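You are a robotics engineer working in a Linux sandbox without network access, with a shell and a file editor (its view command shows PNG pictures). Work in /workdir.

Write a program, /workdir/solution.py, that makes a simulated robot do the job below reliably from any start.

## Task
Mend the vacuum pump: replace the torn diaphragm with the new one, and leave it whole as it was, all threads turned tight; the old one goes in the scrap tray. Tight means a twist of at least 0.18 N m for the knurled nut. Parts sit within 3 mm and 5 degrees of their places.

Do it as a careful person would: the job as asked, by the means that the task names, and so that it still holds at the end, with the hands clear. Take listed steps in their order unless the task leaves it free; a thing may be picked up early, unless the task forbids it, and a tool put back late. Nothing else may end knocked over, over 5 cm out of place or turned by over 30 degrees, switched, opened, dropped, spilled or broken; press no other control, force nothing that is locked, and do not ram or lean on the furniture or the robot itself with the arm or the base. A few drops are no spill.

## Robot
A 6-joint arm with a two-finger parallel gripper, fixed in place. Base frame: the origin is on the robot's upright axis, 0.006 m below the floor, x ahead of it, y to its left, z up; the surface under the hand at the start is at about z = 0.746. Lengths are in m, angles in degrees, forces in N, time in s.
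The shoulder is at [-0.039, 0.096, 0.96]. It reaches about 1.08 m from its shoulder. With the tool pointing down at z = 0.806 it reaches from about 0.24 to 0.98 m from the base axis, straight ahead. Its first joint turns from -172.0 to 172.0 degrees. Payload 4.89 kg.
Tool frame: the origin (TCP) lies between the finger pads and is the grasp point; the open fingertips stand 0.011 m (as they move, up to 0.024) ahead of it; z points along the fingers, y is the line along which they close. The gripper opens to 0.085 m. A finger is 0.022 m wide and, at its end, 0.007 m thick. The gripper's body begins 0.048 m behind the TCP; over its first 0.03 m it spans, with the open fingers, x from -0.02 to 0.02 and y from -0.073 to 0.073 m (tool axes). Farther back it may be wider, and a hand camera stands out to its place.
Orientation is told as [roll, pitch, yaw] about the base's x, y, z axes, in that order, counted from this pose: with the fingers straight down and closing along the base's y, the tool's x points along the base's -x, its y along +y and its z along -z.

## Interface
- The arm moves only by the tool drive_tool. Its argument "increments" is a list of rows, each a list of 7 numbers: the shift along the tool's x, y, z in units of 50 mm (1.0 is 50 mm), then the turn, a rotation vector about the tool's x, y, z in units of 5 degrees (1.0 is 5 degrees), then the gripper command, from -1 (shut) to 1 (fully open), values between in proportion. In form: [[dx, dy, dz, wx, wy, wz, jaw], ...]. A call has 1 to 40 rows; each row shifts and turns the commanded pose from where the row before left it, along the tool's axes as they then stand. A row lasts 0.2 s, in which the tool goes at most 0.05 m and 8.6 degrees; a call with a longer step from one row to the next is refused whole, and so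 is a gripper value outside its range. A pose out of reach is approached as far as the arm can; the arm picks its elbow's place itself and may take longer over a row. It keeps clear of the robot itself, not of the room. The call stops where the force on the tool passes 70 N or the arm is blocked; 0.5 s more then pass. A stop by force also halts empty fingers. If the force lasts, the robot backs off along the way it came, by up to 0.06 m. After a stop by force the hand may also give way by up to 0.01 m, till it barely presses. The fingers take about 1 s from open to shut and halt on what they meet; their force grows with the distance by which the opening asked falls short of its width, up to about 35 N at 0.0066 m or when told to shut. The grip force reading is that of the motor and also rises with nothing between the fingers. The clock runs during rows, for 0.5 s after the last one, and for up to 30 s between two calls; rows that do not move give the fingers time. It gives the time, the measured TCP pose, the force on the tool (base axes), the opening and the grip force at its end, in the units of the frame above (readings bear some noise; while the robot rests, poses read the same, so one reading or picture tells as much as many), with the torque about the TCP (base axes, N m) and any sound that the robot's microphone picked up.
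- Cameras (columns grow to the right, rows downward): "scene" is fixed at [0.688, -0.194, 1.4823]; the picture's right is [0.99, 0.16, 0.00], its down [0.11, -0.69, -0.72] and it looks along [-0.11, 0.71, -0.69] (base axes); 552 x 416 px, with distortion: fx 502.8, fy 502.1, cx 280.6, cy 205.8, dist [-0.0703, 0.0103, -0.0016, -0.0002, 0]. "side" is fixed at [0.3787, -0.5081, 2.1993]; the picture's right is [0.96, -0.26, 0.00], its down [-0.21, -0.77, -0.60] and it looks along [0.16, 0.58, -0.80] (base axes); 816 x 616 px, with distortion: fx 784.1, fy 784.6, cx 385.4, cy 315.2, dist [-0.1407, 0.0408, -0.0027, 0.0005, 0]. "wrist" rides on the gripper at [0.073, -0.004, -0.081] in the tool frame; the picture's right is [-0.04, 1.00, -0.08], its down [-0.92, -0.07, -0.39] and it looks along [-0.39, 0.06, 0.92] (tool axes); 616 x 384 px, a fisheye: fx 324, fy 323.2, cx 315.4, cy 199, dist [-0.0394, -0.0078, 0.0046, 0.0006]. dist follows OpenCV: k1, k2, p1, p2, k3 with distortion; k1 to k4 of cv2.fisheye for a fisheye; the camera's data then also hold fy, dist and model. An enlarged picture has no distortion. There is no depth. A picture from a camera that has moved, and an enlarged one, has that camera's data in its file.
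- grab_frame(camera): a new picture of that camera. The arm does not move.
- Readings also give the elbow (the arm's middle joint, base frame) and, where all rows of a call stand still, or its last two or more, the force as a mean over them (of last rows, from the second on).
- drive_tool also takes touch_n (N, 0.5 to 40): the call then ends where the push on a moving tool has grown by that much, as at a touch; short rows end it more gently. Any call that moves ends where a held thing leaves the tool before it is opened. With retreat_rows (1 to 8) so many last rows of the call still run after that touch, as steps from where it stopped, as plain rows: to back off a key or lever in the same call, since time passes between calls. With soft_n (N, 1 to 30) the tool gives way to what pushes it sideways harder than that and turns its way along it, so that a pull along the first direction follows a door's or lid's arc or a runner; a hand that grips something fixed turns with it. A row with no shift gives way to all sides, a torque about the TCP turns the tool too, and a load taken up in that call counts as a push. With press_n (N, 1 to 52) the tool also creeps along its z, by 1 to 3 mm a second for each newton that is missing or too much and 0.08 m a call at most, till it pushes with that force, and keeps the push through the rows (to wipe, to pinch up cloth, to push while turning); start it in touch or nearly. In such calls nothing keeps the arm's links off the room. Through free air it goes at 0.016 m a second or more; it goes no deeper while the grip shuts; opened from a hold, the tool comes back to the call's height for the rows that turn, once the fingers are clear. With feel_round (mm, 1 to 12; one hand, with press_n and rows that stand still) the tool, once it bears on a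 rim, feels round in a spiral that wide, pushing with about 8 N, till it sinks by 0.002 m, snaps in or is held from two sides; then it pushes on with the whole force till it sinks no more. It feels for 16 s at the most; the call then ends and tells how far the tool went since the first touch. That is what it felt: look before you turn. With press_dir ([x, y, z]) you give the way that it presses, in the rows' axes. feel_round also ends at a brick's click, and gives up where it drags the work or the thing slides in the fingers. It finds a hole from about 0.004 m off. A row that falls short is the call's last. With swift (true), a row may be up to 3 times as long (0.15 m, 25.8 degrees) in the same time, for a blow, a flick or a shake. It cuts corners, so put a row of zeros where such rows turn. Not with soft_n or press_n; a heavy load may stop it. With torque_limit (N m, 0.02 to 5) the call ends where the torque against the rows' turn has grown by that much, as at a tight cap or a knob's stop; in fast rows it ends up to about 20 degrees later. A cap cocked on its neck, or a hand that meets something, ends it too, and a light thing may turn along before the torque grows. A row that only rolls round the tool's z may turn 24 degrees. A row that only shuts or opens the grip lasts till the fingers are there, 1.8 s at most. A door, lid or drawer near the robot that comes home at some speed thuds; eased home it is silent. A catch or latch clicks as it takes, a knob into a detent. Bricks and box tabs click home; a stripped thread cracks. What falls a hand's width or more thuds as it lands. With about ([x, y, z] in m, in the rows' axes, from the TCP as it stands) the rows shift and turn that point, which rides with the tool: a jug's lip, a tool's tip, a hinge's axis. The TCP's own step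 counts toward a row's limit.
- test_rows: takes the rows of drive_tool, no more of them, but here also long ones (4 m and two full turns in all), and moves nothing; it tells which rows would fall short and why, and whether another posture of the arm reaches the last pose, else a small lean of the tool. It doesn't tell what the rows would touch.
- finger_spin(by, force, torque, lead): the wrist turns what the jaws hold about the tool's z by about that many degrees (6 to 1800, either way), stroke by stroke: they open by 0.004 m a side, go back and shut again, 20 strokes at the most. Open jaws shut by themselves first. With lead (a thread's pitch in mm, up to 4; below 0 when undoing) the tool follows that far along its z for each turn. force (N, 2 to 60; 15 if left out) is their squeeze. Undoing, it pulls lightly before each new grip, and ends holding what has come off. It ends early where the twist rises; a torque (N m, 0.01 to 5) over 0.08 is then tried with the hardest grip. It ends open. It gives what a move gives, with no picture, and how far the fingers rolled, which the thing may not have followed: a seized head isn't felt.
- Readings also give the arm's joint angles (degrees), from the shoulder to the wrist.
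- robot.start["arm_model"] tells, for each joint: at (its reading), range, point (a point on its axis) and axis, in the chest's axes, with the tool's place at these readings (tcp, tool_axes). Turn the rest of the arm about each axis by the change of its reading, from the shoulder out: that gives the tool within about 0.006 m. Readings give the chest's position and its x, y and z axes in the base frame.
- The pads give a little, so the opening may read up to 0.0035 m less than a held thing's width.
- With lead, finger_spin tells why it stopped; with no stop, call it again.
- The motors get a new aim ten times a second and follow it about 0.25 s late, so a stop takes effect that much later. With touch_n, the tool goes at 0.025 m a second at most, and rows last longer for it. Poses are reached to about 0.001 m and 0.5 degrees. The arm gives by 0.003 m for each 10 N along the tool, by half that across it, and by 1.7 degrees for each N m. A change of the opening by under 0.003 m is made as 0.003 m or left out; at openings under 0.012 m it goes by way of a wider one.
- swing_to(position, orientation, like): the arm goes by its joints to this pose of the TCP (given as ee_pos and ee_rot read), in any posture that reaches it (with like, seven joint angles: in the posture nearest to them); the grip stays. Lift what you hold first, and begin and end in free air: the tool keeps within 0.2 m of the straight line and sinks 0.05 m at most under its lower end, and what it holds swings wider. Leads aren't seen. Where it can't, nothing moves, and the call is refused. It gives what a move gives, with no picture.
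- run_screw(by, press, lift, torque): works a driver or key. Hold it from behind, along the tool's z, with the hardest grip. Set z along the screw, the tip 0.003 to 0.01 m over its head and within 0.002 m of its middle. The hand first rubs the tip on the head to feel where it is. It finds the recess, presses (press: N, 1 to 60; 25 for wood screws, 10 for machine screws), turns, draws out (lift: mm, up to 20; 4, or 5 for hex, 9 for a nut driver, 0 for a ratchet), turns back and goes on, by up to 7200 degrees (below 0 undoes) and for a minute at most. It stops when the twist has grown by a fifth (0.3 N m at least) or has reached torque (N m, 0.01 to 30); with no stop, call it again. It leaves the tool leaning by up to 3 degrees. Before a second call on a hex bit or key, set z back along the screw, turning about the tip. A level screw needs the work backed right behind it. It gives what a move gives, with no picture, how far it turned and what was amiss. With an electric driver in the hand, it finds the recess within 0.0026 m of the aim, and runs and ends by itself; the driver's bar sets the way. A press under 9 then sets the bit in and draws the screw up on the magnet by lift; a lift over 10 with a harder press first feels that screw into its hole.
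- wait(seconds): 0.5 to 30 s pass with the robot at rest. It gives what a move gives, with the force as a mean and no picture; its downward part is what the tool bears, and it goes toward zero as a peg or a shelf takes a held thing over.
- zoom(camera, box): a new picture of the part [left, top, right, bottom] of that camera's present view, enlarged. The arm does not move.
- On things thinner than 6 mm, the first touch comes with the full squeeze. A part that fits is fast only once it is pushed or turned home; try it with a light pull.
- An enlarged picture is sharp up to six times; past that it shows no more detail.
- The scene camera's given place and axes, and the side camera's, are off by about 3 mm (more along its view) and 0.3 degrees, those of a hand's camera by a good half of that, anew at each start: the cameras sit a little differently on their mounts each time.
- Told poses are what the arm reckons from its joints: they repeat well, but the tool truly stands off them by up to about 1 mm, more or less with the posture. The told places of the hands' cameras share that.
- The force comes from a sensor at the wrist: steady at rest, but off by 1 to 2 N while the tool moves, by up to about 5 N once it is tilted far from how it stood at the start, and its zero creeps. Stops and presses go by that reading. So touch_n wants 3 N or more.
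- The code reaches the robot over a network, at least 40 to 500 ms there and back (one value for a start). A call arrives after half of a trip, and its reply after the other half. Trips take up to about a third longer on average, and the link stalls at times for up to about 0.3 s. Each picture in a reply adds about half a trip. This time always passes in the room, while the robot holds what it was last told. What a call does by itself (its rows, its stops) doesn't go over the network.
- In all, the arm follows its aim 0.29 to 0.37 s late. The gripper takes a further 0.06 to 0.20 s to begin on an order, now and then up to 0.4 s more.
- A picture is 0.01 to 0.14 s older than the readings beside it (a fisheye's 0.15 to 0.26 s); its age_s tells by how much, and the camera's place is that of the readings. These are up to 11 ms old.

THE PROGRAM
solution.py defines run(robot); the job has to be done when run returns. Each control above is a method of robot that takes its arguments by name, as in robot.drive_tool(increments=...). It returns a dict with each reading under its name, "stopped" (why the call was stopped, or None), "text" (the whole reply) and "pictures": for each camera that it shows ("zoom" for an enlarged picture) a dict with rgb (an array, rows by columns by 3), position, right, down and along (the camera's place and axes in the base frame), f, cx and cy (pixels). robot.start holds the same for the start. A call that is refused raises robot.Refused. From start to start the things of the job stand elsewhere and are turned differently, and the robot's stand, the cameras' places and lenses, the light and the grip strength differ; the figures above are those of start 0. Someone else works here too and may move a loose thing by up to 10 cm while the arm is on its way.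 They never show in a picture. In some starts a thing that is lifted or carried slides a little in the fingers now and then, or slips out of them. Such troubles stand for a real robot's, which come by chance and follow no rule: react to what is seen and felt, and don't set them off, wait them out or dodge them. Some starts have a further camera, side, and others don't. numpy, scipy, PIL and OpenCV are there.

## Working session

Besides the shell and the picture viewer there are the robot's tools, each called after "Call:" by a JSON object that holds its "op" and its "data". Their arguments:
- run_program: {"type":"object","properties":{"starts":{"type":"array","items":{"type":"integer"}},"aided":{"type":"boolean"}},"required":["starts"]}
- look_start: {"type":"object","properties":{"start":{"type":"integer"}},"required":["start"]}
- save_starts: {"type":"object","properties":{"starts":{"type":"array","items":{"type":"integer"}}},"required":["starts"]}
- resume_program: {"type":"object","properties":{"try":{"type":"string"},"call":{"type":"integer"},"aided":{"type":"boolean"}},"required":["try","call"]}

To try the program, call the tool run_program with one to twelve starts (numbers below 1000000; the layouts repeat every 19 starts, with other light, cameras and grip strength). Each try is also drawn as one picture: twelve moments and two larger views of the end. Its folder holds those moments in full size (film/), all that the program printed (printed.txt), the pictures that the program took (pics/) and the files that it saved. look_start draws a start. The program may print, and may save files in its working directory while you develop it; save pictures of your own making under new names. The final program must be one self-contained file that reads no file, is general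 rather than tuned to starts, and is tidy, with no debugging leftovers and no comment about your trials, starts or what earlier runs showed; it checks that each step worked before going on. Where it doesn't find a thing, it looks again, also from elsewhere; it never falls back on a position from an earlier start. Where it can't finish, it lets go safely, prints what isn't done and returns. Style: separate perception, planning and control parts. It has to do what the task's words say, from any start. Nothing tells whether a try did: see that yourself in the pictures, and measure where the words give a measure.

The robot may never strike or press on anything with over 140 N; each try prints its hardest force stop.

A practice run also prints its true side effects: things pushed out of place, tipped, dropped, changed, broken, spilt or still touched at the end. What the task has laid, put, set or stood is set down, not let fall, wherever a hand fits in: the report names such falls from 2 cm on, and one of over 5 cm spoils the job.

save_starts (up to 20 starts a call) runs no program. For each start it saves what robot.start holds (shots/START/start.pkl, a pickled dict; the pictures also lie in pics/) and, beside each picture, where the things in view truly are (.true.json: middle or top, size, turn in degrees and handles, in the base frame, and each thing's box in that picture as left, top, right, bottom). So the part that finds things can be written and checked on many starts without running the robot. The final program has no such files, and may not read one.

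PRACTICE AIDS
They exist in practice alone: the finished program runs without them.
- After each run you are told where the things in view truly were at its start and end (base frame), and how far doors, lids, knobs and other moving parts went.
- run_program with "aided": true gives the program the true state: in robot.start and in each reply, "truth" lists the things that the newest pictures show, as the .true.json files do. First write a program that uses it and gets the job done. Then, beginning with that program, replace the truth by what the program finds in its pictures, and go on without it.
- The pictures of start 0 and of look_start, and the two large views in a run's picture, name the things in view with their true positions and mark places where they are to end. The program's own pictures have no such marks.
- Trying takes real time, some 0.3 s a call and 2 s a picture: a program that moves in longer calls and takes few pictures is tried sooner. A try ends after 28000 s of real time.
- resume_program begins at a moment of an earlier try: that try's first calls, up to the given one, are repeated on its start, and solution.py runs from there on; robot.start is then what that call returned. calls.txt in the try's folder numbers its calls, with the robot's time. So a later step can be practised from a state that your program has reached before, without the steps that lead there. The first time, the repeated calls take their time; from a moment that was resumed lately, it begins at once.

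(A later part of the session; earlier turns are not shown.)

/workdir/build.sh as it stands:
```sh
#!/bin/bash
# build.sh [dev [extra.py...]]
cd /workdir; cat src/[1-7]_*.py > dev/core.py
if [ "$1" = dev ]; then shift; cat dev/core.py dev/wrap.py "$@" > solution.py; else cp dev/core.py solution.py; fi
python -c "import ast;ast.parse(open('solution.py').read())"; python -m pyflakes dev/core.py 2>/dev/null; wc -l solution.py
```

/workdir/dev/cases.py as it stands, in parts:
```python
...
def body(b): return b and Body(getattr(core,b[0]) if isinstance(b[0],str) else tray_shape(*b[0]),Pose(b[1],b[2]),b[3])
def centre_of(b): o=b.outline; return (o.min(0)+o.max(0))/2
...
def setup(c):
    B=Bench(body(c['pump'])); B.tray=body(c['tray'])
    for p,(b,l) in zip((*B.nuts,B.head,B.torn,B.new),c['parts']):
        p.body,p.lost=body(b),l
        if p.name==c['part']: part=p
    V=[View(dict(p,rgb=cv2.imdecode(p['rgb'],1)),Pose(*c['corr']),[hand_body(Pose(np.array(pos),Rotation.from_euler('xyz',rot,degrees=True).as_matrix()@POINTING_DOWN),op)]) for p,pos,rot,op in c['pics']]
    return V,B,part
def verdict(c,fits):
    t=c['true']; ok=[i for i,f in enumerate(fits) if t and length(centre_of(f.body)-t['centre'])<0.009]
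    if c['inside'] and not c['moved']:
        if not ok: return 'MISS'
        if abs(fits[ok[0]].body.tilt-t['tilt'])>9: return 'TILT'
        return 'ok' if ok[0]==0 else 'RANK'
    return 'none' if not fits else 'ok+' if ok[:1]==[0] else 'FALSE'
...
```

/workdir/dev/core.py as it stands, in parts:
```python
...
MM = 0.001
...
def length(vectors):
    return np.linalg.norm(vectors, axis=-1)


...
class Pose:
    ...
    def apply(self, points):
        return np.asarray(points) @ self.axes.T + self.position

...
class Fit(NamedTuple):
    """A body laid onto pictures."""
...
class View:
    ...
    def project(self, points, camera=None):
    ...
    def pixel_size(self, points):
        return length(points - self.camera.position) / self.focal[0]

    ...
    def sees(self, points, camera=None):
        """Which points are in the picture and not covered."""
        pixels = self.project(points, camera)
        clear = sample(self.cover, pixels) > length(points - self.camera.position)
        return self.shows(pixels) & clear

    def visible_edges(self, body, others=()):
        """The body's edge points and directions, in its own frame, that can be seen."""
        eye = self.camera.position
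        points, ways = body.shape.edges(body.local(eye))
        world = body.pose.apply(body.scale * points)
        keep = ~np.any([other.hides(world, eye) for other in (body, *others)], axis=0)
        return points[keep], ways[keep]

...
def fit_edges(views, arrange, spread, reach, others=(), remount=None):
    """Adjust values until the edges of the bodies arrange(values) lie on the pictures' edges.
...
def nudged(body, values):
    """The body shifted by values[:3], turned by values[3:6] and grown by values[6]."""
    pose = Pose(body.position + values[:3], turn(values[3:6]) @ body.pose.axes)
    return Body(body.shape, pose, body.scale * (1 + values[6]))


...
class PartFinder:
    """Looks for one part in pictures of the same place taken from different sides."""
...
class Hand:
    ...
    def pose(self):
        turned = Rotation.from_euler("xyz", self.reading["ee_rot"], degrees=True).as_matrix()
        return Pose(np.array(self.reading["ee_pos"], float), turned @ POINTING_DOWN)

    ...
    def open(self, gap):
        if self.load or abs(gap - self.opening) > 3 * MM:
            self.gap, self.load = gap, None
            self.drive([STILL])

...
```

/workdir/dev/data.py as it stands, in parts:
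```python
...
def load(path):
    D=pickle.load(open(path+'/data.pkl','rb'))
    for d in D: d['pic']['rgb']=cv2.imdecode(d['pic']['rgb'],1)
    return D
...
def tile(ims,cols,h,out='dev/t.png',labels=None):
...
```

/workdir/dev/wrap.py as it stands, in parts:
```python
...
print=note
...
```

```bash
cd /workdir && cat src/7_job.py; cat dev/wrap.py dev/x_drop.py dev/lg.sh
```

```text
# ======================================================================================
# Job
# ======================================================================================

ATTEMPTS = 18               # looks at one part, each followed by a move of it, within one step


class Repair:
    def __init__(self, robot):
        self.hand = Hand(robot)
        self.eyes = Eyes(robot, self.hand)
        self.bench = None

    def steps(self):
        yield "finding the pump", self.find_pump
        yield "finding the scrap tray and the new diaphragm", self.survey
        yield "taking the first nut off", lambda: self.take_off(self.bench.nuts[0])
        yield "taking the second nut off", lambda: self.take_off(self.bench.nuts[1])
        yield "taking the pump head off", lambda: self.take_off(self.bench.head)
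        yield "putting the torn diaphragm in the scrap tray", self.scrap_torn
        yield "seating the new diaphragm", lambda: self.put_on(self.bench.new)
        yield "putting the pump head back", lambda: self.put_on(self.bench.head)
        yield "screwing the first nut on", lambda: self.fasten(self.bench.nuts[1])
        yield "screwing the second nut on", lambda: self.fasten(self.bench.nuts[0])
        yield "testing that the first nut is tight", lambda: self.prove(self.bench.nuts[1])
        yield "testing that the second nut is tight", lambda: self.prove(self.bench.nuts[0])
        yield "seeing that the torn diaphragm is still in the tray", self.scrap_torn

    @property
    def planner(self):
        return Planner(self.bench)

    def go(self, pose):
        self.hand.travel(pose, self.planner.route_height(self.hand.pose.position, pose.position))

    # ---- finding things

    def find_pump(self):
        start = self.hand.pose.at_height(BENCH_Z + SURVEY_HEIGHT)
        for swing in (0, 35, -35):
            self.hand.travel(Pose(np.zeros(3), turn(UP, swing)) @ start, start.position[2])
            for camera in (*self.eyes.fixed, "wrist"):
                for guess in pump_candidates(self.eyes.frame(camera))[:3]:
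                    guess = confirm_pump(self.eyes.close_up(guess.middle, 0.15, camera), guess)
                    if guess is None:
                        continue
                    try:
                        return self.measure_pump(guess)
                    except Mishap as mishap:
                        print(f"pump: {mishap}; looking again")
        raise Trouble("the pump is nowhere to be seen")

    def measure_pump(self, guess):
        """Look at the pump from above and from three sides, then feel the height of its head."""
        hand, eyes = self.hand, self.eyes
        self.bench = Bench(guess)
        hand.open(WIDEST)
        self.go(self.planner.lookout(guess.position - 0.06 * self.planner.away))
        views = [eyes.close_up(guess.middle, 0.17)]
        guess = confirm_pump(views[0], guess)
        if guess is None:
            raise Mishap("it is not seen from above")
        for side in (90, 0, -90):
            axes = hand_down(self.planner.facing + side)
            self.go(Pose(guess.at(0, 0, TOP_Z) + 0.09 * UP - 0.02 * axes[:, 0], axes))
            views.append(eyes.close_up(guess.at(0, 0, STUD_Z), 0.072))
        pump, eyes.correction = gauge_pump(views, guess)
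        hand.open(0.0)
        touch = pinch(pump.at(0, 0, TOP_Z), 0.0, axes)
        hand.settle(touch.shifted(0.015 * UP))
        if not hand.feel_down(touch.position[2] - 0.012):
            raise Mishap("its head is not felt where it was seen")
        rise = hand.pose.position[2] - touch.position[2]
        hand.rise(0.06)
        eyes.raise_camera(rise)
        self.bench = Bench(pump.shifted(rise * UP))

    def survey(self):
        """Look over the bench until two pictures agree on the tray and on the new diaphragm."""
        bench, planner, views = self.bench, self.planner, list(self.eyes.lenses.values())
        for along, away in ((0, -0.13), (0.25, -0.2), (0.25, 0.1), (-0.2, -0.2), (-0.2, 0.1),
                            (0.45, -0.1), (0, 0.1)):
            self.go(planner.lookout(bench.pump.position + along * planner.along + away * planner.away))
            views.append(self.eyes.frame())
            trays = agreed([trays_in(view, bench.pump.position, 0.65) for view in views], 0.03)
            discs = agreed([blue_discs_in(view, bench.pump, 0.65) for view in views], 0.02)
            if trays and discs:
                bench.tray, bench.new.body = trays[0], discs[0]
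                return
        raise Trouble(f"the {'new diaphragm' if trays else 'scrap tray'} is nowhere to be seen")

    def look_for_room(self):
        bench, planner = self.bench, self.planner
        self.go(planner.lookout(bench.pump.position - 0.14 * planner.away))
        bench.bare_spots, bench.bare_reach = bare_bench(self.eyes.frame(), bench.pump.position)

    def find_tray(self):
        """Hover over the tray until it is seen where it was seen before."""
        bench, planner = self.bench, self.planner
        axes = hand_down(planner.facing)
        for offset in grid(np.zeros(3), 0.08, 0.08):
            self.go(Pose(bench.tray.position + offset + CARRY_HEIGHT * UP - 0.04 * axes[:, 0], axes))
            for _ in range(3):
                trays = trays_in(self.eyes.frame(), bench.tray.position, 0.25)
                if not trays:
                    break
                before, bench.tray = bench.tray, max(trays, key=lambda tray: tray.radius)
                if apart(before.position, bench.tray.position) < 0.012:
                    return
                self.go(Pose(bench.tray.position + CARRY_HEIGHT * UP - 0.04 * axes[:, 0], axes))
        raise Trouble("the scrap tray is nowhere to be seen")

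    def find(self, part):
        for guess in chain([] if part.lost else [part.body], self.search(part)):
            body = self.inspect(part, guess)
            if body is not None:
                part.body, part.lost = body, False
                return
        raise Trouble(f"the {part.name} is nowhere to be seen")

    def inspect(self, part, guess):
        """Look closely, from two places, for a part where it is thought to be."""
        opening, views = max(opening_for(hold_on(guess).width), 0.05), []
        for pose in self.planner.viewpoints(part, guess, opening):
            self.go(pose)
            self.hand.open(opening)
            views.append(self.eyes.close_up(guess.middle, guess.radius + 0.03))
        finder = PartFinder(views, self.bench, part)
        fit = finder.near(guess)
        if fit.support < CERTAIN or part.lost:
            fit = strongest([fit, *finder.around(guess.middle, 0.03)])
        return fit.body if fit.support > LIKELY else None

    def search(self, part):
        """Places where a part seems to lie, seen from high above, round where it last was."""
        bench, planner = self.bench, self.planner
        for centre in grid(at_height(part.body.middle, bench.z), 0.22, 0.22):
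            views = []
            for side in (-0.08, 0.08):
                self.go(planner.lookout(centre + side * planner.along + 0.04 * planner.away))
                self.hand.open(WIDEST)
                views.append(self.eyes.close_up(centre + 0.03 * UP, 0.17))
            for fit in PartFinder(views, bench, part).around(centre, 0.14)[:2]:
                yield fit.body

    # ---- handling parts

    def pick(self, part, grasp=None):
        """Take hold of a part and lift it free; a nut on its stud is unscrewed."""
        hand, body = self.hand, part.body
        grasp = grasp or self.planner.best_grasp(part, body)
        part.missed.append(grasp)
        self.straddle(grasp)
        if body.shape is NUT and part.over_home:
            hand.unscrew(part.home.position)
            body = body.moved(hand.pose @ grasp.pose.inverse() @ body.pose)
        hand.grip(body, grasp.width)
        part.missed, part.settled = [], False
        way_out = UP if part.over_home else -grasp.pose.axes[:, 2]
        hand.move(hand.pose.shifted(0.04 * way_out), SLOW)

    def straddle(self, grasp):
        """Bring the open fingers in along their length, to either side of a part."""
        hand = self.hand
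        before = grasp.pose.shifted(-(0.07 if grasp.lean else 0.03) * grasp.pose.axes[:, 2])
        hand.open(grasp.opening)
        self.go(before)
        hand.settle(before)
        if hand.feel_to(grasp.pose, 6.0, SLOW) and misfit(hand.pose, grasp.pose)[0] > 2 * MM:
            raise Mishap("the fingers met something on their way down")
        hand.settle(grasp.pose)

    def check_load(self):
        hand = self.hand
        view = self.eyes.close_up(hand.carried.middle, hand.load.radius + 0.012)
        load = fit_load(view, hand.pose, hand.load)
        if load is None:
            raise Mishap("it is not seen squarely in the fingers")
        hand.load = load

    def lower(self, pose, height):
        """Come down by feel from a height over a pose; returns how far short of it the hand stays."""
        above = pose.shifted(height * UP)
        self.go(above)
        self.hand.settle(above)
        self.hand.feel_down(pose.position[2] - 0.008)
        return self.hand.pose.position[2] - pose.position[2]

    def let_go(self, part):
        hand = self.hand
        part.body, part.settled = hand.carried, True
        hand.open(opening_for(hand.load_width))
        hand.rise(0.04, 3 * SLOW)

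    def set_down(self, part, spot):
        """Set the held part on a level top, upright if it is held so; tells whether it got down."""
        load = self.hand.load
        if (POINTING_DOWN @ load.pose.axes)[2, 2] > np.cos(np.radians(UPRIGHT)):
            poses = upright_releases(load, spot, self.bench.pump.yaw)
        else:
            poses = [release_pose(load, hand_down(yaw), spot) for yaw in range(0, 360, 15)]
        return self.release(part, poses)

    def release(self, part, poses):
        """Let go at the best of these poses, if the part gets down to it."""
        pose = self.planner.best_release(part, poses, opening_for(self.hand.load_width))
        if self.lower(pose, 0.03) > 0.012:
            return False
        self.let_go(part)
        return True

    def park(self, part):
        if not any(self.set_down(part, spot) for spot in self.planner.free_spots(part)):
            raise Trouble(f"the {part.name} does not get down onto the bench")

    def set_aside(self, part):
        self.pick(part)
        self.park(part)

    def offer_up(self, part, spot, lead_in, play):
        """Lower the held part into its fit, which begins lead_in over the spot where it ends."""
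        hand, planner = self.hand, self.planner

        def aim():
            poses = upright_releases(hand.load, spot, part.home.yaw)
            return planner.best_release(part, poses, opening_for(hand.load_width))

        for _ in range(2):
            self.go(aim().shifted((lead_in + 0.02) * UP))
            self.check_load()
            pose = aim()
            if self.lower(pose, lead_in + 0.005) > play:
                hand.feel_in()
                hand.feel_down(pose.position[2] - 0.004)
            if -5.5 * MM < hand.pose.position[2] - pose.position[2] <= play:
                return
            hand.rise(lead_in + 0.01, SLOW)
        raise Mishap("it does not go into its place")

    def draw_out(self, part, grasp):
        """Slide a part out from where the fingers have no room beside it."""
        press, shift = self.planner.way_out(part, grasp)
        self.hand.open(0.0)
        self.go(press.shifted(0.02 * UP))
        if self.hand.feel_down(press.position[2] - 0.02):
            self.hand.drag(shift)
            part.body = part.body.shifted(shift)
        self.hand.rise(0.04, 3 * SLOW)

    def turn_over(self, part):
        """Give a fallen part a quarter turn towards upright, or take it where there is room to."""
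        hand, planner, spot = self.hand, self.planner, part.body.foot
        move = planner.turn_in_place(part)
        if move:
            self.pick(part, move[0])
            poses = [release_pose(hand.load, move[1], spot)]
            hand.creep(poses[0].shifted(0.03 * UP), GENTLE)
        else:
            spot, yaw = planner.turning_place(part)
            self.pick(part)
            swings = [yaw - tool_yaw(grasp.pose) for grasp, _ in turning_grasps(hand.carried)]
            poses = [release_pose(hand.load, turn(UP, swing) @ hand.pose.axes, spot)
                     for swing in swings or [0]]
        self.release(part, poses)

    def made_ready(self, part, any_way_up):
        """Whether a part can be taken as it lies; if not, it is moved one step towards that."""
        planner = self.planner
        grasp = planner.best_grasp(part, part.body)
        if part.over_home:
            return True
        if planner.clearance(grasp.pose, grasp.opening, part) < -MM:
            self.draw_out(part, grasp)
        elif any_way_up or (part.body.tilt < UPRIGHT and not grasp.lean):
            return True
        elif part.body.tilt < UPRIGHT:
            self.set_aside(part)
        else:
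            self.turn_over(part)
        return False

    def bring(self, part, done, deliver, any_way_up=False):
        """Look at a part and move it, until it is seen to be where it belongs."""
        for _ in range(ATTEMPTS):
            try:
                if self.hand.load:
                    self.park(part)
                self.find(part)
                if done():
                    return
                if self.made_ready(part, any_way_up):
                    deliver()
            except Mishap as mishap:
                print(f"{part.name}: {mishap}; trying again")
                self.back_off(part, mishap)
        raise Trouble(f"the {part.name} did not get to its place")

    def back_off(self, part, mishap):
        """Note where a part was lost, and take the hand a little way out of the trouble."""
        hand = self.hand
        if isinstance(mishap, Dropped):
            part.body, part.lost = mishap.body, True
        if not hand.load and hand.gap == 0:
            hand.open(hand.opening + 0.01)
        try:
            hand.rise(0.03, SLOW)
        except Dropped as dropped:
            self.back_off(part, dropped)

    # ---- the steps

    def take_off(self, part):
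        self.look_for_room()
        self.bring(part, lambda: part.body.foot[2] < self.bench.z + 0.01,
                   lambda: self.set_aside(part), any_way_up=True)

    def scrap_torn(self):
        bench, torn = self.bench, self.bench.torn

        def in_tray():
            if torn.settled:
                self.find_tray()
            return torn.settled and bench.in_tray(torn)

        def deliver():
            self.pick(torn)
            self.find_tray()
            if not self.set_down(torn, bench.tray.at(0, 0, TRAY_FLOOR)):
                raise Mishap("it does not get down into the tray")

        self.bring(torn, in_tray, deliver, any_way_up=True)

    def put_on(self, part):
        def deliver():
            mouth = self.bench.pump.at(0, 0, STUD_Z if part is self.bench.head else DECK_Z)
            self.pick(part)
            self.offer_up(part, part.home.position, mouth[2] - part.home.position[2], 2 * MM)
            self.let_go(part)

        self.bring(part, lambda: part.at_home, deliver)

    def fasten(self, nut):
        def deliver():
            self.pick(nut)
            self.offer_up(nut, nut.home.at(0, 0, 7), 4 * MM, 2.5 * MM)
            self.hand.screw_on(nut.home.position)
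            nut.body = nut.home
            self.hand.rise(0.04, 3 * SLOW)

        self.bring(nut, lambda: nut.at_home, deliver)

    def prove(self, nut):
        def twist():
            self.straddle(self.planner.best_grasp(nut, nut.home))
            nut.tight = self.hand.stands_twist()
            if not nut.tight:
                self.hand.screw_on(nut.home.position)
            self.hand.rise(0.04, 3 * SLOW)

        self.bring(nut, lambda: nut.tight, twist, any_way_up=True)

    def withdraw(self):
        """Set down whatever is still held and take the hand up out of the way."""
        hand = self.hand
        if hand.load:
            hand.feel_down(self.bench.z, stride=SLOW)
        if hand.gap == 0:
            hand.open(hand.opening + 0.012)
        hand.move(hand.pose.at_height(BENCH_Z + SURVEY_HEIGHT))


def run(robot):
    repair = Repair(robot)
    steps = list(repair.steps())
    try:
        while steps:
            steps[0][1]()
            steps.pop(0)
        print("The pump is mended.")
    except (Trouble, robot.Refused) as trouble:
        print(f"Stopped: {trouble}. Not done: {'; '.join(name for name, _ in steps)}.")
    try:
        repair.withdraw()
    except (Trouble, robot.Refused) as trouble:
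        print(f"The hand could not be taken clear: {trouble}.")


# ---------------- dev wrapper
import pickle, time as _time, traceback, builtins
_notes=[]
def note(*a):
    s=' '.join(map(str,a)); _notes.append(s); builtins.print('!!',s)
print=note
def log(*a): builtins.print(*a)
def r1(v,k=1): return np.round(np.asarray(v,float),k).tolist()
class Tap:
    def __init__(s,robot,replay=()):
        s.r=robot; s.Refused=robot.Refused; s.replay=list(replay); s.rec=[]; s.truth=[]; s.n=0
        s.start=s.unpack(s.replay.pop(0)[2]) if s.replay else robot.start
        s.keep('start',{},s.start); s.clock=0; s.hook=None
    def unpack(s,o):
        o=dict(o); o['pictures']={k:dict(p,rgb=cv2.imdecode(p['rgb'],1)) for k,p in o.get('pictures',{}).items()}; return o
    def keep(s,name,k,o):
        o=dict(o); o['pictures']={c:dict(p,rgb=cv2.imencode('.png',p['rgb'])[1]) for c,p in o.get('pictures',{}).items()}
        s.rec.append((name,k,o))
    def __getattr__(s,name):
        def call(**k):
            s.n+=1
            if s.replay:
                n,_,o=s.replay.pop(0); assert n==name,(n,name,s.n); o=s.unpack(o)
            else: o=getattr(s.r,name)(**k)
            s.keep(name,k,o)
            if o.get('truth') is not None: s.truth=o['truth']
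            if 'ee_pos' in o:
                s.clock=o['clock']
                skip=('chest','elbow','joint','clock','ee_','force','torque','opening','grip_force','mean force')
                log('  %d'%s.n,name[:6],len(k.get('increments',())),*['%s=%s'%(a[:6],b) for a,b in k.items() if a!='increments'],'t',o['clock'],*o['ee_pos'],'R',*o['ee_rot'],'F',*o['force'],'Tz',o['torque'][2],'op',o['opening'],o['grip_force'],'j6',o['joint angles'][-1],' ; '.join(l for l in o['text'].split('\n') if not l.startswith(skip)).replace('the force on the tool changed by as much as was asked; the commanded pose now lies on the row\'s line, as far along as the tool got','TOUCH')[:260])
            else: log('  %d'%s.n,name,*k.values())
            return o
        return call
_tap=None
def _true(body):
    key={id(NUT):'nut',id(HEAD):'head',id(DIAPHRAGM):'diaph'}[id(body.shape)]
    c=body.at(8,0,12) if body.shape is HEAD else body.at(0,0,11 if body.shape is NUT else 10)
    T=[t for t in _tap.truth if key in t['name'] and 'centre' in t]
    if not T: return ''
    t=min(T,key=lambda t:length(np.array(t['centre'])-c))
    return 'err %s true tilt %s'%(r1((c-t['centre'])*1000),t.get('tilt'))
def _spy(owner,name,after):
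    get=(lambda n:owner[n]) if isinstance(owner,dict) else (lambda n:getattr(owner,n))
    f=get(name)
    def g(*a,**k):
        t=_time.process_time(); r=f(*a,**k); log('#',name,'%.1fs'%(_time.process_time()-t),*after(r,*a,**k)); return r
    if isinstance(owner,dict): owner[name]=g
    else: setattr(owner,name,g)
_last={}
_fe=fit_edges
def fit_edges(*a,**k):
    r=_fe(*a,**k); _last['sup']=r[1].support; _last['n']=_last.get('n',0)+1; return r
def _sup():
    n=_last.get('n'); _last['n']=0; return 'sup %s fits %s'%(r1(_last.get('sup',0),2),n)
G=globals()
_spy(G,'pump_candidates',lambda r,*a:[])
_spy(G,'confirm_pump',lambda r,*a:[_sup()])
_spy(G,'gauge_pump',lambda r,*a:[r1(r[0].position,4),r1(r[0].yaw),r1(r[0].scale*1000,3),r1(r[1].position*1000),r1(turn_vector(r[1].axes),2),_sup()])
_cases=[]
def _b(b): return b and ({id(NUT):'NUT',id(HEAD):'HEAD',id(DIAPHRAGM):'DIAPHRAGM',id(PUMP):'PUMP'}.get(id(b.shape)) or tuple(2*b.shape.outline.max(0)[:2]),b.position,b.pose.axes,b.scale)
def _ar(r,f,centre,radius):
    B=f.bench; T=[t for t in _tap.truth if f.part.name.split()[-1] in t['name']]
    _cases.append(dict(calls=[i for i,c in enumerate(_tap.rec) if c[0]=='zoom'][-2:],corr=(_rep.eyes.correction.position,_rep.eyes.correction.axes),part=f.part.name,centre=centre,radius=radius,pump=_b(B.pump),tray=_b(B.tray),
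        parts=[(_b(p.body),p.lost) for p in (*B.nuts,B.head,B.torn,B.new)],truth=T,found=[(m,_b(b),s) for m,b,s in r]))
    return [(m,r1(s,2),r1(b.middle,3),r1(b.tilt,0)) for m,b,s in r[:3]]+['TRUE',[(t['centre'],t['tilt']) for t in T]]
_spy(PartFinder,'around',_ar)
_spy(PartFinder,'near',lambda r,s,g:[s.part.name,r.merit,r1(r.support,2)])
_spy(G,'fit_load',lambda r,v,tool,load:[_sup()]+(['shift',r1((r.position-load.position)*1000),'at',r1(r.position*1000),'axis',r1(np.degrees(r.pose.axes[:2,2])),_true(r.moved(tool@r.pose))] if r else ['NONE']))
_spy(Eyes,'raise_camera',lambda r,s,d:[r1(d*1000)])
_spy(Repair,'inspect',lambda r,s,p,g:[p.name]+([r1(r.position,4),'moved',r1((r.position-g.position)*1000),'home',r1(p.home.pose.local(r.position)*1000),'tilt',r1(r.tilt),_true(r)] if r else ['NONE']))
_pick=Repair.pick
def _pk(s,p,g=None):
    g2=g or s.planner.best_grasp(p,p.body); log('# pick',p.name,'turning' if g else '','lean',g2.lean,'yaw',r1(wrap(tool_yaw(g2.pose)-s.planner.facing),0),'room',r1(1000*s.planner.clearance(g2.pose,g2.opening,p)))
    return _pick(s,p,g2)
Repair.pick=_pk
_spy(Repair,'lower',lambda r,*a:['short',r1(r*1000)])
_spy(Repair,'draw_out',lambda r,s,p,g:[p.name])
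_spy(Repair,'survey',lambda r,s:[r1(s.bench.tray.position,3),r1(s.bench.new.body.position,3)])
_steps=Repair.steps
def _st(s):
    global _rep; _rep=s
    for n,f in _steps(s):
        def g(n=n,f=f): log('=====',n,'call',_tap.n,'t',_tap.clock); return f()
        yield n,g
Repair.steps=_st
_run=run
REPLAY=None
def run(robot):
    global _tap
    _tap=Tap(robot,pickle.load(open(REPLAY[0],'rb'))[:REPLAY[1]+1] if REPLAY else ())
    try: _run(_tap)
    except Exception: note(traceback.format_exc()[-900:])
    pickle.dump(_tap.rec,open('rec.pkl','wb')); pickle.dump(_cases,open('cases.pkl','wb'))
    log(' '*3000); log('t',_tap.clock,'calls',_tap.n,' | '.join(n.replace('; trying again','').replace(': it slipped out of the fingers',' fell')[:150 if 'Traceback' not in n and 'File' not in n else 900] for n in _notes)[-900:])

# ---- dev: let parts go on purpose, to practise the recovery
import random
_D=dict(left=None,step=None,n=0,rng=None); PER_STEP=1
_grip=Hand.grip
def _g(s,body,width):
    _grip(s,body,width); _D['left']=None
    if _D['rng'] is None: _D['rng']=random.Random(str(_tap.start['pictures']['scene']['position']))
    if _D['n']<PER_STEP:
        rng=_D['rng']; _D['left']=rng.uniform(0.02,0.34); B=_rep.bench; up=B.z+CARRY_HEIGHT-s.pose.position[2]; far=apart(s.pose.position,B.pump.position)
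        if rng.random()<0.4: _D['left']=up+(rng.uniform(0.03,0.07) if far<0.05 else max(0.01,far-rng.uniform(0.06,0.14)))
Hand.grip=_g
_drive=Hand.drive
def _d(s,steps,**k):
    if s.load and _D['left'] is not None:
        for i,st in enumerate(steps):
            _D['left']-=0.05*length(np.array(st[:3]))
            if _D['left']<0:
                _D['left']=None; _D['n']+=1
                jaw=float(2*(s.load_width+0.014)/WIDEST-1)
                rows=[[*map(float,x),-1.0] for x in steps[:i]]+[[*map(float,x),jaw] for x in [*steps[i:i+2],STILL,STILL]]
                s.reading=s.robot.drive_tool(increments=rows[-40:]); body,s.load=s.carried,None
                _drive(s,[STILL]); raise Dropped(body)
    _drive(s,steps,**k)
Hand.drive=_d
_st2=Repair.steps
def _st3(s):
    for n,f in _st2(s):
        def g(f=f): _D['n']=0; return f()
        yield n,g
Repair.steps=_st3
#!/bin/bash
# lg.sh run from-pattern [n]
grep -v '^  ' runs/$1/printed.txt | awk "/$2/{f=1} f" | grep -v '^# near' | sed -e 's/ moved \[[^]]*\]//' -e 's/; trying again//' -e 's/^# \([a-z_]*\) [0-9.]*s/\1/' | cut -c1-${4:-190} | head -${3:-30}
```

```bash
cd /workdir && cat dev/cases.py dev/show.py dev/ed.py; ls dev; ls runs | tail -30
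```

```text
import sys,pickle,glob,time; sys.path.insert(0,'dev')
from core import *
import core
from data import tile,overlay
def body(b): return b and Body(getattr(core,b[0]) if isinstance(b[0],str) else tray_shape(*b[0]),Pose(b[1],b[2]),b[3])
def centre_of(b): o=b.outline; return (o.min(0)+o.max(0))/2
def collect(pat,out):
    C=[]
    for run in sorted(glob.glob('runs/'+pat)):
        rec=pickle.load(open(run+'/rec.pkl','rb'))
        for j,c in enumerate(pickle.load(open(run+'/cases.pkl','rb'))):
            c['id']='%s.%d'%(run[5:].replace('_start','-'),j); c['pics']=[]
            key=c['part'].split()[-1] if 'diaph' not in c['part'] else c['part']
            tr=[]
            for i in c['calls']:
                o=[o for _,_,o in rec[:i] if 'ee_pos' in o][-1]; c['pics'].append((rec[i][2]['pictures']['zoom'],o['ee_pos'],o['ee_rot'],o['opening']))
                tr.append([t for t in (o.get('truth') or [])+(rec[i][2].get('truth') or []) if key in t['name']])
            others=[body(b) for (b,l),n in zip(c['parts'],('motor-side nut','hose-side nut')) if n!=c['part'] and not l] if key=='nut' else []
            T=[t for t in tr[1] if not any(length(centre_of(b)-t['centre'])<0.012 for b in others)]
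            t=min(T,key=lambda t:apart(np.array(t['centre']),c['centre']),default=None)
            c['moved']=bool(t) and not any(length(np.subtract(u['centre'],t['centre']))<0.003 for u in tr[0])
            c['true']=t; c['all']=tr[1]; c['inside']=bool(t) and apart(np.array(t['centre']),c['centre'])<c['radius'] and t['centre'][2]>0.7
            C.append(c)
    pickle.dump(C,open(out,'wb')); return C
def setup(c):
    B=Bench(body(c['pump'])); B.tray=body(c['tray'])
    for p,(b,l) in zip((*B.nuts,B.head,B.torn,B.new),c['parts']):
        p.body,p.lost=body(b),l
        if p.name==c['part']: part=p
    V=[View(dict(p,rgb=cv2.imdecode(p['rgb'],1)),Pose(*c['corr']),[hand_body(Pose(np.array(pos),Rotation.from_euler('xyz',rot,degrees=True).as_matrix()@POINTING_DOWN),op)]) for p,pos,rot,op in c['pics']]
    return V,B,part
def verdict(c,fits):
    t=c['true']; ok=[i for i,f in enumerate(fits) if t and length(centre_of(f.body)-t['centre'])<0.009]
    if c['inside'] and not c['moved']:
        if not ok: return 'MISS'
        if abs(fits[ok[0]].body.tilt-t['tilt'])>9: return 'TILT'
        return 'ok' if ok[0]==0 else 'RANK'
    return 'none' if not fits else 'ok+' if ok[:1]==[0] else 'FALSE'
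if __name__=='__main__':
    C=collect(sys.argv[1],sys.argv[2]); from collections import Counter; N=Counter()
    for c in C:
        fits=[Fit(m,body(b),s) for m,b,s in c['found']]; v=verdict(c,fits); N[c['part'].split()[-1],c['radius'],v]+=1
        if v in('MISS','TILT') or (v=='FALSE' and c['radius']<.05): print(c['id'],c['part'],c['radius'],v,c['true'] and (c['true']['centre'],c['true']['tilt']),[(f.merit,round(f.support,2),round(f.body.tilt)) for f in fits[:2]])
    print(sorted(N.items()))
from cases import *
C={c['id']:c for f in glob.glob('dev/cases0*.pkl') for c in pickle.load(open(f,'rb'))}
ims=[];L=[]
for k in sys.argv[2:]:
    c=C[k]; V,B,part=setup(c); p=np.array(c['true']['centre'])
    for v in V:
        u=v.project(p); r=int(max(2.2*part.home.radius,0.04)/v.pixel_size(p)) if part is not B.head else int(.09/v.pixel_size(p))
        im=cv2.getRectSubPix((255*(v.rgb/255)**.8).astype(np.uint8),(2*r,2*r),tuple(map(float,u))); ims.append(im); L.append(k[4:]+' %d'%c['true']['tilt'])
tile(ims,int(sys.argv[1]),250,labels=L)
def edit(path,*pairs):
    path='/workdir/'+path; s=open(path).read()
    for a,b in pairs:
        assert s.count(a)==1,(path,s.count(a),a)
        s=s.replace(a,b)
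    open(path,'w').write(s)
def between(path,a,b,new):
    path='/workdir/'+path; s=open(path).read(); i=s.index(a); j=s.index(b,i+1) if b else len(s)
    open(path,'w').write(s[:i]+new+s[j:])
base.py
cases.py
cases014.pkl
core.py
d3.py
data.py
dims.py
dims2.py
e1.py
ed.py
f1.py
f2.py
f3.py
f4.py
f5.py
f6.py
f7.py
follow.py
foot.py
lay.py
lg.sh
loads_a.pkl
loads_b.pkl
m_scene0.png
m_scene1.png
m_wrist0.png
m_wrist1.png
mont.py
proof.py
r1.py
r2.py
show.py
slips.py
sol013.py
src013
t.png
t2.png
tile.py
u1.py
wrap.py
x_drop.py
x_short.py
009_start6
009_start7
009_start8
009_start9
012_start1
012_start7
013_start1
013_start10
013_start11
013_start12
013_start14
013_start16
013_start17
013_start3
013_start5
013_start7
013_start8
013_start9
014_start0
014_start11
014_start13
014_start14
014_start15
014_start18
014_start2
014_start20
014_start24
014_start4
014_start6
014_start9
```

```bash
cd /workdir && ./build.sh dev && cat > dev/g1.py <<'E'
from cases import *
from collections import Counter
C=pickle.load(open('dev/cases014.pkl','rb')); N=Counter()
for c in C:
    fits=[Fit(m,body(b),s) for m,b,s in c['found']]; v=verdict(c,fits); N[c['part'].split()[-1],c['radius'],v]+=1
print(len(C)); 
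for k in sorted(N): print(k,N[k])
# per-view supports
rows=[]
for c in C:
    if not c['found']: continue
    V,B,part=setup(c); F=PartFinder(V,B,part)
    for m,b,s in c['found'][:2]:
        b=body(b); true=any(length(centre_of(b)-t['centre'])<0.009 for t in c['all'])
        per=[]
        for v in F.views:
            _,f=fit_edges([v],lambda x:[nudged(b,x)],[1e-5]*3+[0]*4,0.7*MM,F.others)
            n=round(f.merit/(2*f.support-1)) if abs(2*f.support-1)>1e-6 else -1
            per.append((round(f.support,2),int(f.merit)))
        rows.append((c['part'].split()[-1],c['radius'],true,c['id'],int(m),round(s,2),round(b.tilt),per))
for r in sorted(rows):
    if r[0]=='nut' or not r[2]: print(*r)
E
time python dev/g1.py
```

```text
1782 solution.py
342
('diaphragm', 0.03, 'FALSE') 3
('diaphragm', 0.03, 'TILT') 1
('diaphragm', 0.03, 'none') 1
('diaphragm', 0.03, 'ok') 19
('diaphragm', 0.03, 'ok+') 1
('diaphragm', 0.14, 'FALSE') 2
('diaphragm', 0.14, 'MISS') 3
('diaphragm', 0.14, 'TILT') 1
('diaphragm', 0.14, 'none') 16
('diaphragm', 0.14, 'ok') 12
('diaphragm', 0.14, 'ok+') 2
('head', 0.03, 'FALSE') 1
('head', 0.03, 'none') 2
('head', 0.03, 'ok') 16
('head', 0.14, 'FALSE') 2
('head', 0.14, 'MISS') 2
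('head', 0.14, 'TILT') 2
('head', 0.14, 'none') 9
('head', 0.14, 'ok') 12
('head', 0.14, 'ok+') 3
('nut', 0.03, 'FALSE') 25
('nut', 0.03, 'none') 43
('nut', 0.03, 'ok') 26
('nut', 0.03, 'ok+') 1
('nut', 0.14, 'FALSE') 38
('nut', 0.14, 'MISS') 7
('nut', 0.14, 'RANK') 3
('nut', 0.14, 'none') 65
('nut', 0.14, 'ok') 22
('nut', 0.14, 'ok+') 2
diaphragm 0.03 False 014-20.7 30 0.56 138 [(0.53, 8), (0.62, 30)]
diaphragm 0.03 False 014-20.8 42 0.59 177 [(0.59, 19), (0.59, 22)]
diaphragm 0.03 False 014-20.9 119 0.67 136 [(0.71, 67), (0.63, 50)]
diaphragm 0.14 False 014-0.15 91 0.61 68 [(0.63, 54), (0.59, 37)]
diaphragm 0.14 False 014-20.6 112 0.73 160 [(0.55, 13), (0.92, 101)]
head 0.03 False 014-20.5 438 0.81 180 [(0.75, 139), (0.85, 297)]
head 0.14 False 014-20.4 154 0.57 180 [(0.59, 90), (0.56, 60)]
head 0.14 False 014-4.17 54 0.56 172 [(0.63, 71), (0.46, -17)]
nut 0.03 False 014-0.3 94 0.61 109 [(0.56, 28), (0.68, 72)]
nut 0.03 False 014-13.24 37 0.66 82 [(0.0, -30), (0.81, 72)]
nut 0.03 False 014-13.65 16 0.57 45 [(0.29, 12), (0.34, 3)]
nut 0.03 False 014-13.73 38 0.67 82 [(0.0, -28), (0.75, 67)]
nut 0.03 False 014-14.23 60 0.64 73 [(0.61, 40), (0.37, 24)]
nut 0.03 False 014-14.23 81 0.6 66 [(0.72, 102), (0.45, -17)]
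nut 0.03 False 014-14.24 77 0.6 66 [(0.57, 22), (0.58, 30)]
nut 0.03 False 014-14.24 184 0.7 112 [(0.7, 91), (0.71, 97)]
nut 0.03 False 014-14.25 60 0.58 68 [(0.57, 29), (0.57, 29)]
nut 0.03 False 014-14.28 48 0.58 66 [(0.5, 0), (0.7, 50)]
nut 0.03 False 014-14.28 126 0.64 112 [(0.66, 76), (0.59, 44)]
nut 0.03 False 014-14.29 94 0.66 117 [(0.66, 50), (0.64, 37)]
nut 0.03 False 014-14.29 102 0.78 112 [(0.69, 45), (0.7, 49)]
nut 0.03 False 014-14.30 122 0.79 92 [(0.84, 79), (0.67, 43)]
nut 0.03 False 014-14.31 78 0.66 112 [(0.74, 60), (0.58, 20)]
nut 0.03 False 014-14.32 63 0.58 66 [(0.51, 4), (0.63, 58)]
nut 0.03 False 014-14.32 182 0.71 71 [(0.72, 96), (0.7, 88)]
nut 0.03 False 014-14.33 175 0.81 72 [(0.82, 89), (0.82, 89)]
nut 0.03 False 014-14.34 28 0.6 45 [(0.38, 5), (0.48, 25)]
nut 0.03 False 014-14.35 53 0.57 62 [(0.46, -12), (0.64, 65)]
nut 0.03 False 014-14.35 79 0.64 72 [(0.58, 20), (0.68, 61)]
nut 0.03 False 014-14.38 92 0.6 118 [(0.58, 37), (0.64, 63)]
nut 0.03 False 014-14.38 104 0.61 112 [(0.64, 67), (0.57, 33)]
nut 0.03 False 014-14.39 210 0.93 70 [(0.77, 69), (0.92, 103)]
nut 0.03 False 014-14.42 85 0.59 117 [(0.52, 9), (0.66, 76)]
nut 0.03 False 014-14.42 110 0.62 112 [(0.67, 77), (0.57, 31)]
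nut 0.03 False 014-14.43 137 0.87 108 [(0.81, 69), (0.81, 68)]
nut 0.03 False 014-14.43 143 0.68 116 [(0.68, 71), (0.68, 72)]
nut 0.03 False 014-14.44 50 0.58 97 [(0.59, 29), (0.58, 26)]
nut 0.03 False 014-14.44 132 0.7 71 [(0.75, 77), (0.66, 55)]
nut 0.03 False 014-14.49 296 0.81 180 [(0.88, 183), (0.73, 109)]
nut 0.03 False 014-14.6 49 0.64 72 [(0.65, 45), (0.23, 13)]
nut 0.03 False 014-14.6 107 0.62 112 [(0.6, 47), (0.62, 58)]
nut 0.03 False 014-18.17 13 0.55 160 [(0.33, 19), (0.38, -6)]
nut 0.03 False 014-18.18 29 0.58 90 [(0.35, 23), (0.22, 6)]
nut 0.03 False 014-20.3 83 0.76 90 [(0.94, 89), (0.26, -10)]
nut 0.03 False 014-4.1 54 0.64 98 [(0.77, 74), (0.15, -23)]
nut 0.03 False 014-6.1 120 0.84 101 [(0.84, 120), (0.0, 0)]
nut 0.03 False 014-6.13 84 0.7 99 [(0.78, 106), (0.01, -22)]
nut 0.03 False 014-9.11 67 0.59 66 [(0.59, 41), (0.59, 28)]
nut 0.03 True 014-0.6 214 0.74 66 [(0.67, 75), (0.77, 125)]
nut 0.03 True 014-11.2 214 0.75 66 [(0.75, 112), (0.73, 96)]
nut 0.03 True 014-13.2 190 0.74 66 [(0.74, 108), (0.75, 82)]
nut 0.03 True 014-13.4 228 0.94 0 [(0.97, 109), (0.93, 123)]
nut 0.03 True 014-14.1 277 0.93 0 [(0.96, 134), (0.9, 141)]
nut 0.03 True 014-15.1 197 0.76 66 [(0.74, 96), (0.78, 96)]
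nut 0.03 True 014-18.1 307 0.84 180 [(0.81, 134), (0.85, 171)]
nut 0.03 True 014-18.15 226 0.76 66 [(0.78, 123), (0.73, 95)]
nut 0.03 True 014-18.3 204 0.74 66 [(0.79, 128), (0.68, 76)]
nut 0.03 True 014-2.1 293 0.96 0 [(0.97, 134), (0.95, 159)]
nut 0.03 True 014-2.15 272 0.8 180 [(0.76, 111), (0.83, 161)]
nut 0.03 True 014-2.16 32 0.61 83 [(0.6, 46), (0.02, -11)]
nut 0.03 True 014-2.16 163 0.68 91 [(0.72, 101), (0.64, 62)]
nut 0.03 True 014-2.20 306 0.83 180 [(0.84, 145), (0.83, 161)]
nut 0.03 True 014-2.3 305 0.83 180 [(0.81, 135), (0.85, 170)]
nut 0.03 True 014-20.1 246 0.89 0 [(0.99, 137), (0.81, 109)]
nut 0.03 True 014-20.3 122 1.0 6 [(1.0, 123), (0.0, 0)]
nut 0.03 True 014-24.1 211 0.73 180 [(0.75, 111), (0.72, 108)]
nut 0.03 True 014-24.24 184 0.7 90 [(0.71, 101), (0.69, 89)]
nut 0.03 True 014-24.25 240 0.76 180 [(0.8, 134), (0.72, 104)]
nut 0.03 True 014-24.27 198 0.72 180 [(0.72, 95), (0.71, 95)]
nut 0.03 True 014-24.28 176 0.69 90 [(0.73, 107), (0.67, 79)]
nut 0.03 True 014-24.3 206 0.77 66 [(0.76, 118), (0.77, 88)]
nut 0.03 True 014-4.1 265 0.79 66 [(0.77, 121), (0.82, 146)]
nut 0.03 True 014-4.3 210 0.78 66 [(0.77, 106), (0.79, 100)]
nut 0.03 True 014-6.1 264 0.95 0 [(0.99, 129), (0.91, 135)]
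nut 0.03 True 014-6.13 251 0.8 170 [(0.86, 138), (0.73, 101)]
nut 0.03 True 014-6.3 301 0.97 0 [(0.98, 138), (0.95, 161)]
nut 0.14 False 014-0.2 167 0.68 112 [(0.68, 83), (0.68, 84)]
nut 0.14 False 014-0.2 168 0.68 112 [(0.69, 86), (0.68, 82)]
nut 0.14 False 014-0.5 137 0.8 112 [(0.81, 70), (0.79, 67)]
nut 0.14 False 014-11.0 143 0.67 99 [(0.69, 80), (0.67, 73)]
nut 0.14 False 014-11.8 110 0.86 79 [(0.65, 54), (0.65, 54)]
nut 0.14 False 014-13.1 92 0.61 94 [(0.58, 31), (0.63, 61)]
nut 0.14 False 014-13.17 35 0.55 95 [(0.43, -23), (0.62, 38)]
nut 0.14 False 014-13.17 117 0.75 90 [(0.8, 75), (0.64, 43)]
nut 0.14 False 014-13.21 147 0.66 112 [(0.5, -2), (0.81, 147)]
nut 0.14 False 014-13.22 60 0.65 0 [(0.39, 35), (0.26, 25)]
nut 0.14 False 014-13.22 105 0.72 90 [(0.71, 49), (0.68, 51)]
nut 0.14 False 014-13.28 169 0.71 66 [(0.73, 83), (0.69, 88)]
nut 0.14 False 014-13.3 57 0.61 0 [(0.36, 32), (0.24, 24)]
nut 0.14 False 014-13.30 35 0.57 0 [(0.27, 16), (0.3, 19)]
nut 0.14 False 014-13.33 104 0.61 112 [(0.52, 11), (0.7, 91)]
nut 0.14 False 014-13.33 213 0.73 112 [(0.81, 146), (0.66, 77)]
nut 0.14 False 014-13.37 203 0.72 112 [(0.75, 116), (0.68, 87)]
nut 0.14 False 014-13.41 98 0.62 66 [(0.61, 44), (0.61, 50)]
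nut 0.14 False 014-13.45 67 0.57 66 [(0.67, 81), (0.45, -20)]
nut 0.14 False 014-13.45 191 0.7 112 [(0.77, 126), (0.63, 63)]
nut 0.14 False 014-13.49 66 0.57 66 [(0.66, 75), (0.49, -6)]
nut 0.14 False 014-13.49 189 0.7 112 [(0.77, 128), (0.63, 63)]
nut 0.14 False 014-13.53 170 0.7 66 [(0.76, 102), (0.65, 68)]
nut 0.14 False 014-13.55 103 0.96 86 [(0.8, 76), (0.27, 26)]
nut 0.14 False 014-13.58 202 0.71 112 [(0.8, 139), (0.64, 67)]
nut 0.14 False 014-13.60 39 0.69 41 [(0.43, 16), (0.28, 24)]
nut 0.14 False 014-13.60 47 0.63 0 [(0.28, 18), (0.33, 24)]
nut 0.14 False 014-13.64 51 0.56 66 [(0.63, 63), (0.47, -14)]
nut 0.14 False 014-13.64 164 0.7 66 [(0.74, 86), (0.67, 78)]
nut 0.14 False 014-13.67 25 0.6 3 [(0.43, -6), (0.36, 34)]
nut 0.14 False 014-13.69 53 0.56 121 [(0.5, 1), (0.62, 57)]
nut 0.14 False 014-13.72 199 0.72 66 [(0.77, 114), (0.69, 89)]
nut 0.14 False 014-13.76 82 0.63 119 [(0.68, 50), (0.6, 32)]
nut 0.14 False 014-13.79 147 0.66 66 [(0.78, 129), (0.54, 20)]
nut 0.14 False 014-13.83 79 0.61 89 [(0.65, 50), (0.59, 31)]
nut 0.14 False 014-13.83 83 0.59 90 [(0.56, 25), (0.63, 57)]
nut 0.14 False 014-13.86 123 0.65 66 [(0.7, 72), (0.62, 54)]
nut 0.14 False 014-13.88 18 0.57 22 [(0.44, -8), (0.32, 27)]
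nut 0.14 False 014-13.92 63 0.57 66 [(0.65, 69), (0.49, -3)]
nut 0.14 False 014-13.92 191 0.7 112 [(0.79, 138), (0.62, 57)]
nut 0.14 False 014-14.0 67 0.62 66 [(0.5, 0), (0.72, 67)]
nut 0.14 False 014-14.22 90 0.61 66 [(0.66, 57), (0.58, 37)]
nut 0.14 False 014-14.27 279 0.79 66 [(0.79, 140), (0.79, 139)]
nut 0.14 False 014-14.37 94 0.6 66 [(0.71, 101), (0.49, -5)]
nut 0.14 False 014-14.41 277 0.79 66 [(0.79, 138), (0.8, 141)]
nut 0.14 False 014-14.47 42 0.63 90 [(0.49, 15), (0.54, 25)]
nut 0.14 False 014-14.48 63 0.73 92 [(0.73, 63), (0.0, 0)]
nut 0.14 False 014-14.48 269 0.78 180 [(0.66, 81), (0.93, 190)]
nut 0.14 False 014-14.5 92 0.61 66 [(0.69, 71), (0.54, 19)]
nut 0.14 False 014-15.0 109 0.66 100 [(0.52, 4), (0.67, 59)]
nut 0.14 False 014-15.4 84 0.79 85 [(0.7, 69), (0.43, 14)]
nut 0.14 False 014-18.16 57 0.74 106 [(0.5, 38), (0.43, 28)]
nut 0.14 False 014-18.2 16 0.57 158 [(0.24, -9), (0.38, 26)]
nut 0.14 False 014-18.21 136 0.95 90 [(0.72, 68), (0.72, 69)]
nut 0.14 False 014-20.2 160 0.88 90 [(0.83, 69), (0.96, 97)]
nut 0.14 False 014-4.0 18 0.58 172 [(0.42, 1), (0.19, 10)]
nut 0.14 False 014-6.0 130 0.91 102 [(0.87, 77), (0.58, 53)]
nut 0.14 False 014-6.12 121 0.68 101 [(0.68, 62), (0.68, 61)]
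nut 0.14 False 014-6.2 54 0.57 66 [(0.63, 51), (0.5, 1)]
nut 0.14 False 014-9.0 126 0.9 112 [(0.72, 64), (0.69, 62)]
nut 0.14 False 014-9.10 60 0.57 112 [(0.52, 9), (0.61, 51)]
nut 0.14 False 014-9.12 52 0.64 112 [(0.78, 66), (0.3, -30)]
nut 0.14 False 014-9.5 21 0.6 0 [(0.21, -18), (0.38, 29)]
nut 0.14 True 014-0.5 158 0.69 66 [(0.71, 84), (0.67, 74)]
nut 0.14 True 014-11.0 54 0.56 66 [(0.54, 18), (0.57, 32)]
nut 0.14 True 014-11.3 217 0.8 0 [(0.8, 109), (0.8, 108)]
nut 0.14 True 014-13.1 124 0.64 66 [(0.63, 58), (0.66, 70)]
nut 0.14 True 014-13.3 197 0.82 0 [(0.75, 70), (0.88, 127)]
nut 0.14 True 014-14.0 212 0.8 0 [(0.79, 102), (0.81, 110)]
nut 0.14 True 014-14.2 46 0.59 174 [(0.5, 1), (0.01, -50)]
nut 0.14 True 014-14.47 152 0.69 61 [(0.65, 63), (0.73, 91)]
nut 0.14 True 014-15.0 80 0.6 66 [(0.55, 21), (0.65, 59)]
nut 0.14 True 014-18.0 237 0.74 180 [(0.6, 50), (0.87, 187)]
nut 0.14 True 014-18.14 152 0.67 66 [(0.59, 39), (0.74, 107)]
nut 0.14 True 014-18.2 96 0.61 66 [(0.52, 8), (0.68, 84)]
nut 0.14 True 014-18.27 55 0.56 90 [(0.48, -11), (0.68, 70)]
nut 0.14 True 014-2.0 219 0.81 0 [(0.8, 109), (0.81, 110)]
nut 0.14 True 014-2.14 303 0.8 180 [(0.76, 133), (0.84, 168)]
nut 0.14 True 014-2.18 81 0.59 90 [(0.47, -15), (0.71, 96)]
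nut 0.14 True 014-2.19 285 0.78 180 [(0.82, 162), (0.74, 123)]
nut 0.14 True 014-2.2 18 0.55 180 [(0.38, 3), (0.55, 15)]
nut 0.14 True 014-2.2 293 0.79 180 [(0.84, 168), (0.74, 123)]
nut 0.14 True 014-20.0 190 0.77 0 [(0.75, 90), (0.78, 100)]
nut 0.14 True 014-20.2 114 0.68 0 [(0.53, 8), (0.8, 102)]
nut 0.14 True 014-24.0 324 0.82 180 [(0.89, 195), (0.75, 129)]
nut 0.14 True 014-24.2 102 0.62 66 [(0.63, 60), (0.62, 52)]
nut 0.14 True 014-24.23 127 0.64 90 [(0.63, 62), (0.65, 63)]
nut 0.14 True 014-24.26 290 0.79 180 [(0.78, 140), (0.8, 150)]
nut 0.14 True 014-4.0 77 0.59 66 [(0.58, 35), (0.61, 48)]
nut 0.14 True 014-4.2 66 0.71 174 [(0.57, 42), (0.56, 27)]
nut 0.14 True 014-4.2 128 0.66 66 [(0.63, 55), (0.68, 73)]
nut 0.14 True 014-6.0 167 0.77 0 [(0.78, 87), (0.77, 83)]
nut 0.14 True 014-6.12 130 0.65 158 [(0.51, 4), (0.78, 128)]
nut 0.14 True 014-6.2 219 0.81 0 [(0.81, 112), (0.8, 107)]
real	0m38.324s
user	0m37.287s
sys	0m0.219s
```

```bash
cd /workdir && cat dev/data.py | head -60; cat > dev/show2.py <<'E'
from cases import *
C={c['id']:c for f in glob.glob('dev/cases0*.pkl') for c in pickle.load(open(f,'rb'))}
def crop(v,b,others,size=250,draw=True):
    p=b.middle; u=v.project(p); r=max(2.0*b.radius,0.03)/v.pixel_size(p); k=size/(2*r)
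    M=np.array([[k,0,size/2-k*u[0]],[0,k,size/2-k*u[1]]])
    im=cv2.warpAffine((255*(v.rgb/255)**.8).astype(np.uint8),M,(size,size),flags=cv2.INTER_CUBIC)
    if draw:
        pts,_=v.visible_edges(b,others); w=b.pose.apply(b.scale*pts); s=v.sees(w)
        for q,ok in zip(v.project(w)@M[:,:2].T+M[:,2],s): cv2.circle(im,tuple(int(x) for x in q.round()),0,(0,255,0) if ok else (255,0,0),-1)
    return im
if __name__=='__main__':
    ims=[];L=[]
    for k in sys.argv[2:]:
        k,_,j=k.partition(':'); c=C['014-'+k]; V,B,part=setup(c); F=PartFinder(V,B,part); m,b,s=c['found'][int(j or 0)]; b=body(b)
        for v in F.views: ims.append(crop(v,b,F.others)); L.append('%s %d %.2f'%(k,b.tilt,s))
    tile(ims,int(sys.argv[1]),250,labels=L)
E
python dev/show2.py 6 0.6 24.24 18.1 0.2 13.33 13.37 14.27 14.24 14.39 14.49 18.21 9.0
```

```text
import pickle,glob,cv2,numpy as np,re
def load(path):
    D=pickle.load(open(path+'/data.pkl','rb'))
    for d in D: d['pic']['rgb']=cv2.imdecode(d['pic']['rgb'],1)
    return D
def runs(pat): return sorted(glob.glob('runs/'+pat),key=lambda p:int(re.findall(r'\d+',p)[-1]))
def tag(D,t): return [d for d in D if d['tag']==t]
def tile(ims,cols,h,out='dev/t.png',labels=None):
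    o=[]
    for k,im in enumerate(ims):
        if im.ndim==2: im=np.dstack([im]*3)
        im=np.ascontiguousarray(np.clip(im,0,255).astype(np.uint8)[:,:,::-1]); s=h/im.shape[0]
        im=cv2.resize(im,(int(round(im.shape[1]*s)),h),interpolation=cv2.INTER_AREA if s<1 else cv2.INTER_CUBIC)
        if labels: cv2.putText(im,str(labels[k]),(3,14),0,0.5,(0,255,255),1)
        o.append(im)
    w=max(i.shape[1] for i in o); o=[np.pad(i,((0,0),(0,w-i.shape[1]),(0,0))) for i in o]
    while len(o)%cols: o.append(o[0]*0)
    cv2.imwrite(out,np.vstack([np.hstack(o[i:i+cols]) for i in range(0,len(o),cols)]))
def overlay(view,bodies,others=(),gamma=0.7):
    im=(255*(view.rgb/255.)**gamma).astype(np.uint8).copy()
    if view.hand:
        m=(view.cover<5).astype(np.uint8); cs,_=cv2.findContours(m,cv2.RETR_LIST,cv2.CHAIN_APPROX_NONE); cv2.drawContours(im,cs,-1,(255,0,255),1)
    for b in bodies:
        p,_=view.visible_edges(b,[o for o in list(bodies)+list(others) if o is not b]); w=b.pose.apply(b.scale*p)
        if len(w)==0: continue
        for u in view.project(w)[view.sees(w)]: cv2.circle(im,(int(round(u[0]*16)),int(round(u[1]*16))),10,(0,255,0),-1,cv2.LINE_AA,4)
    return im
def thing(d,name): return [t for t in d['truth'] if t['name']==name]
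```

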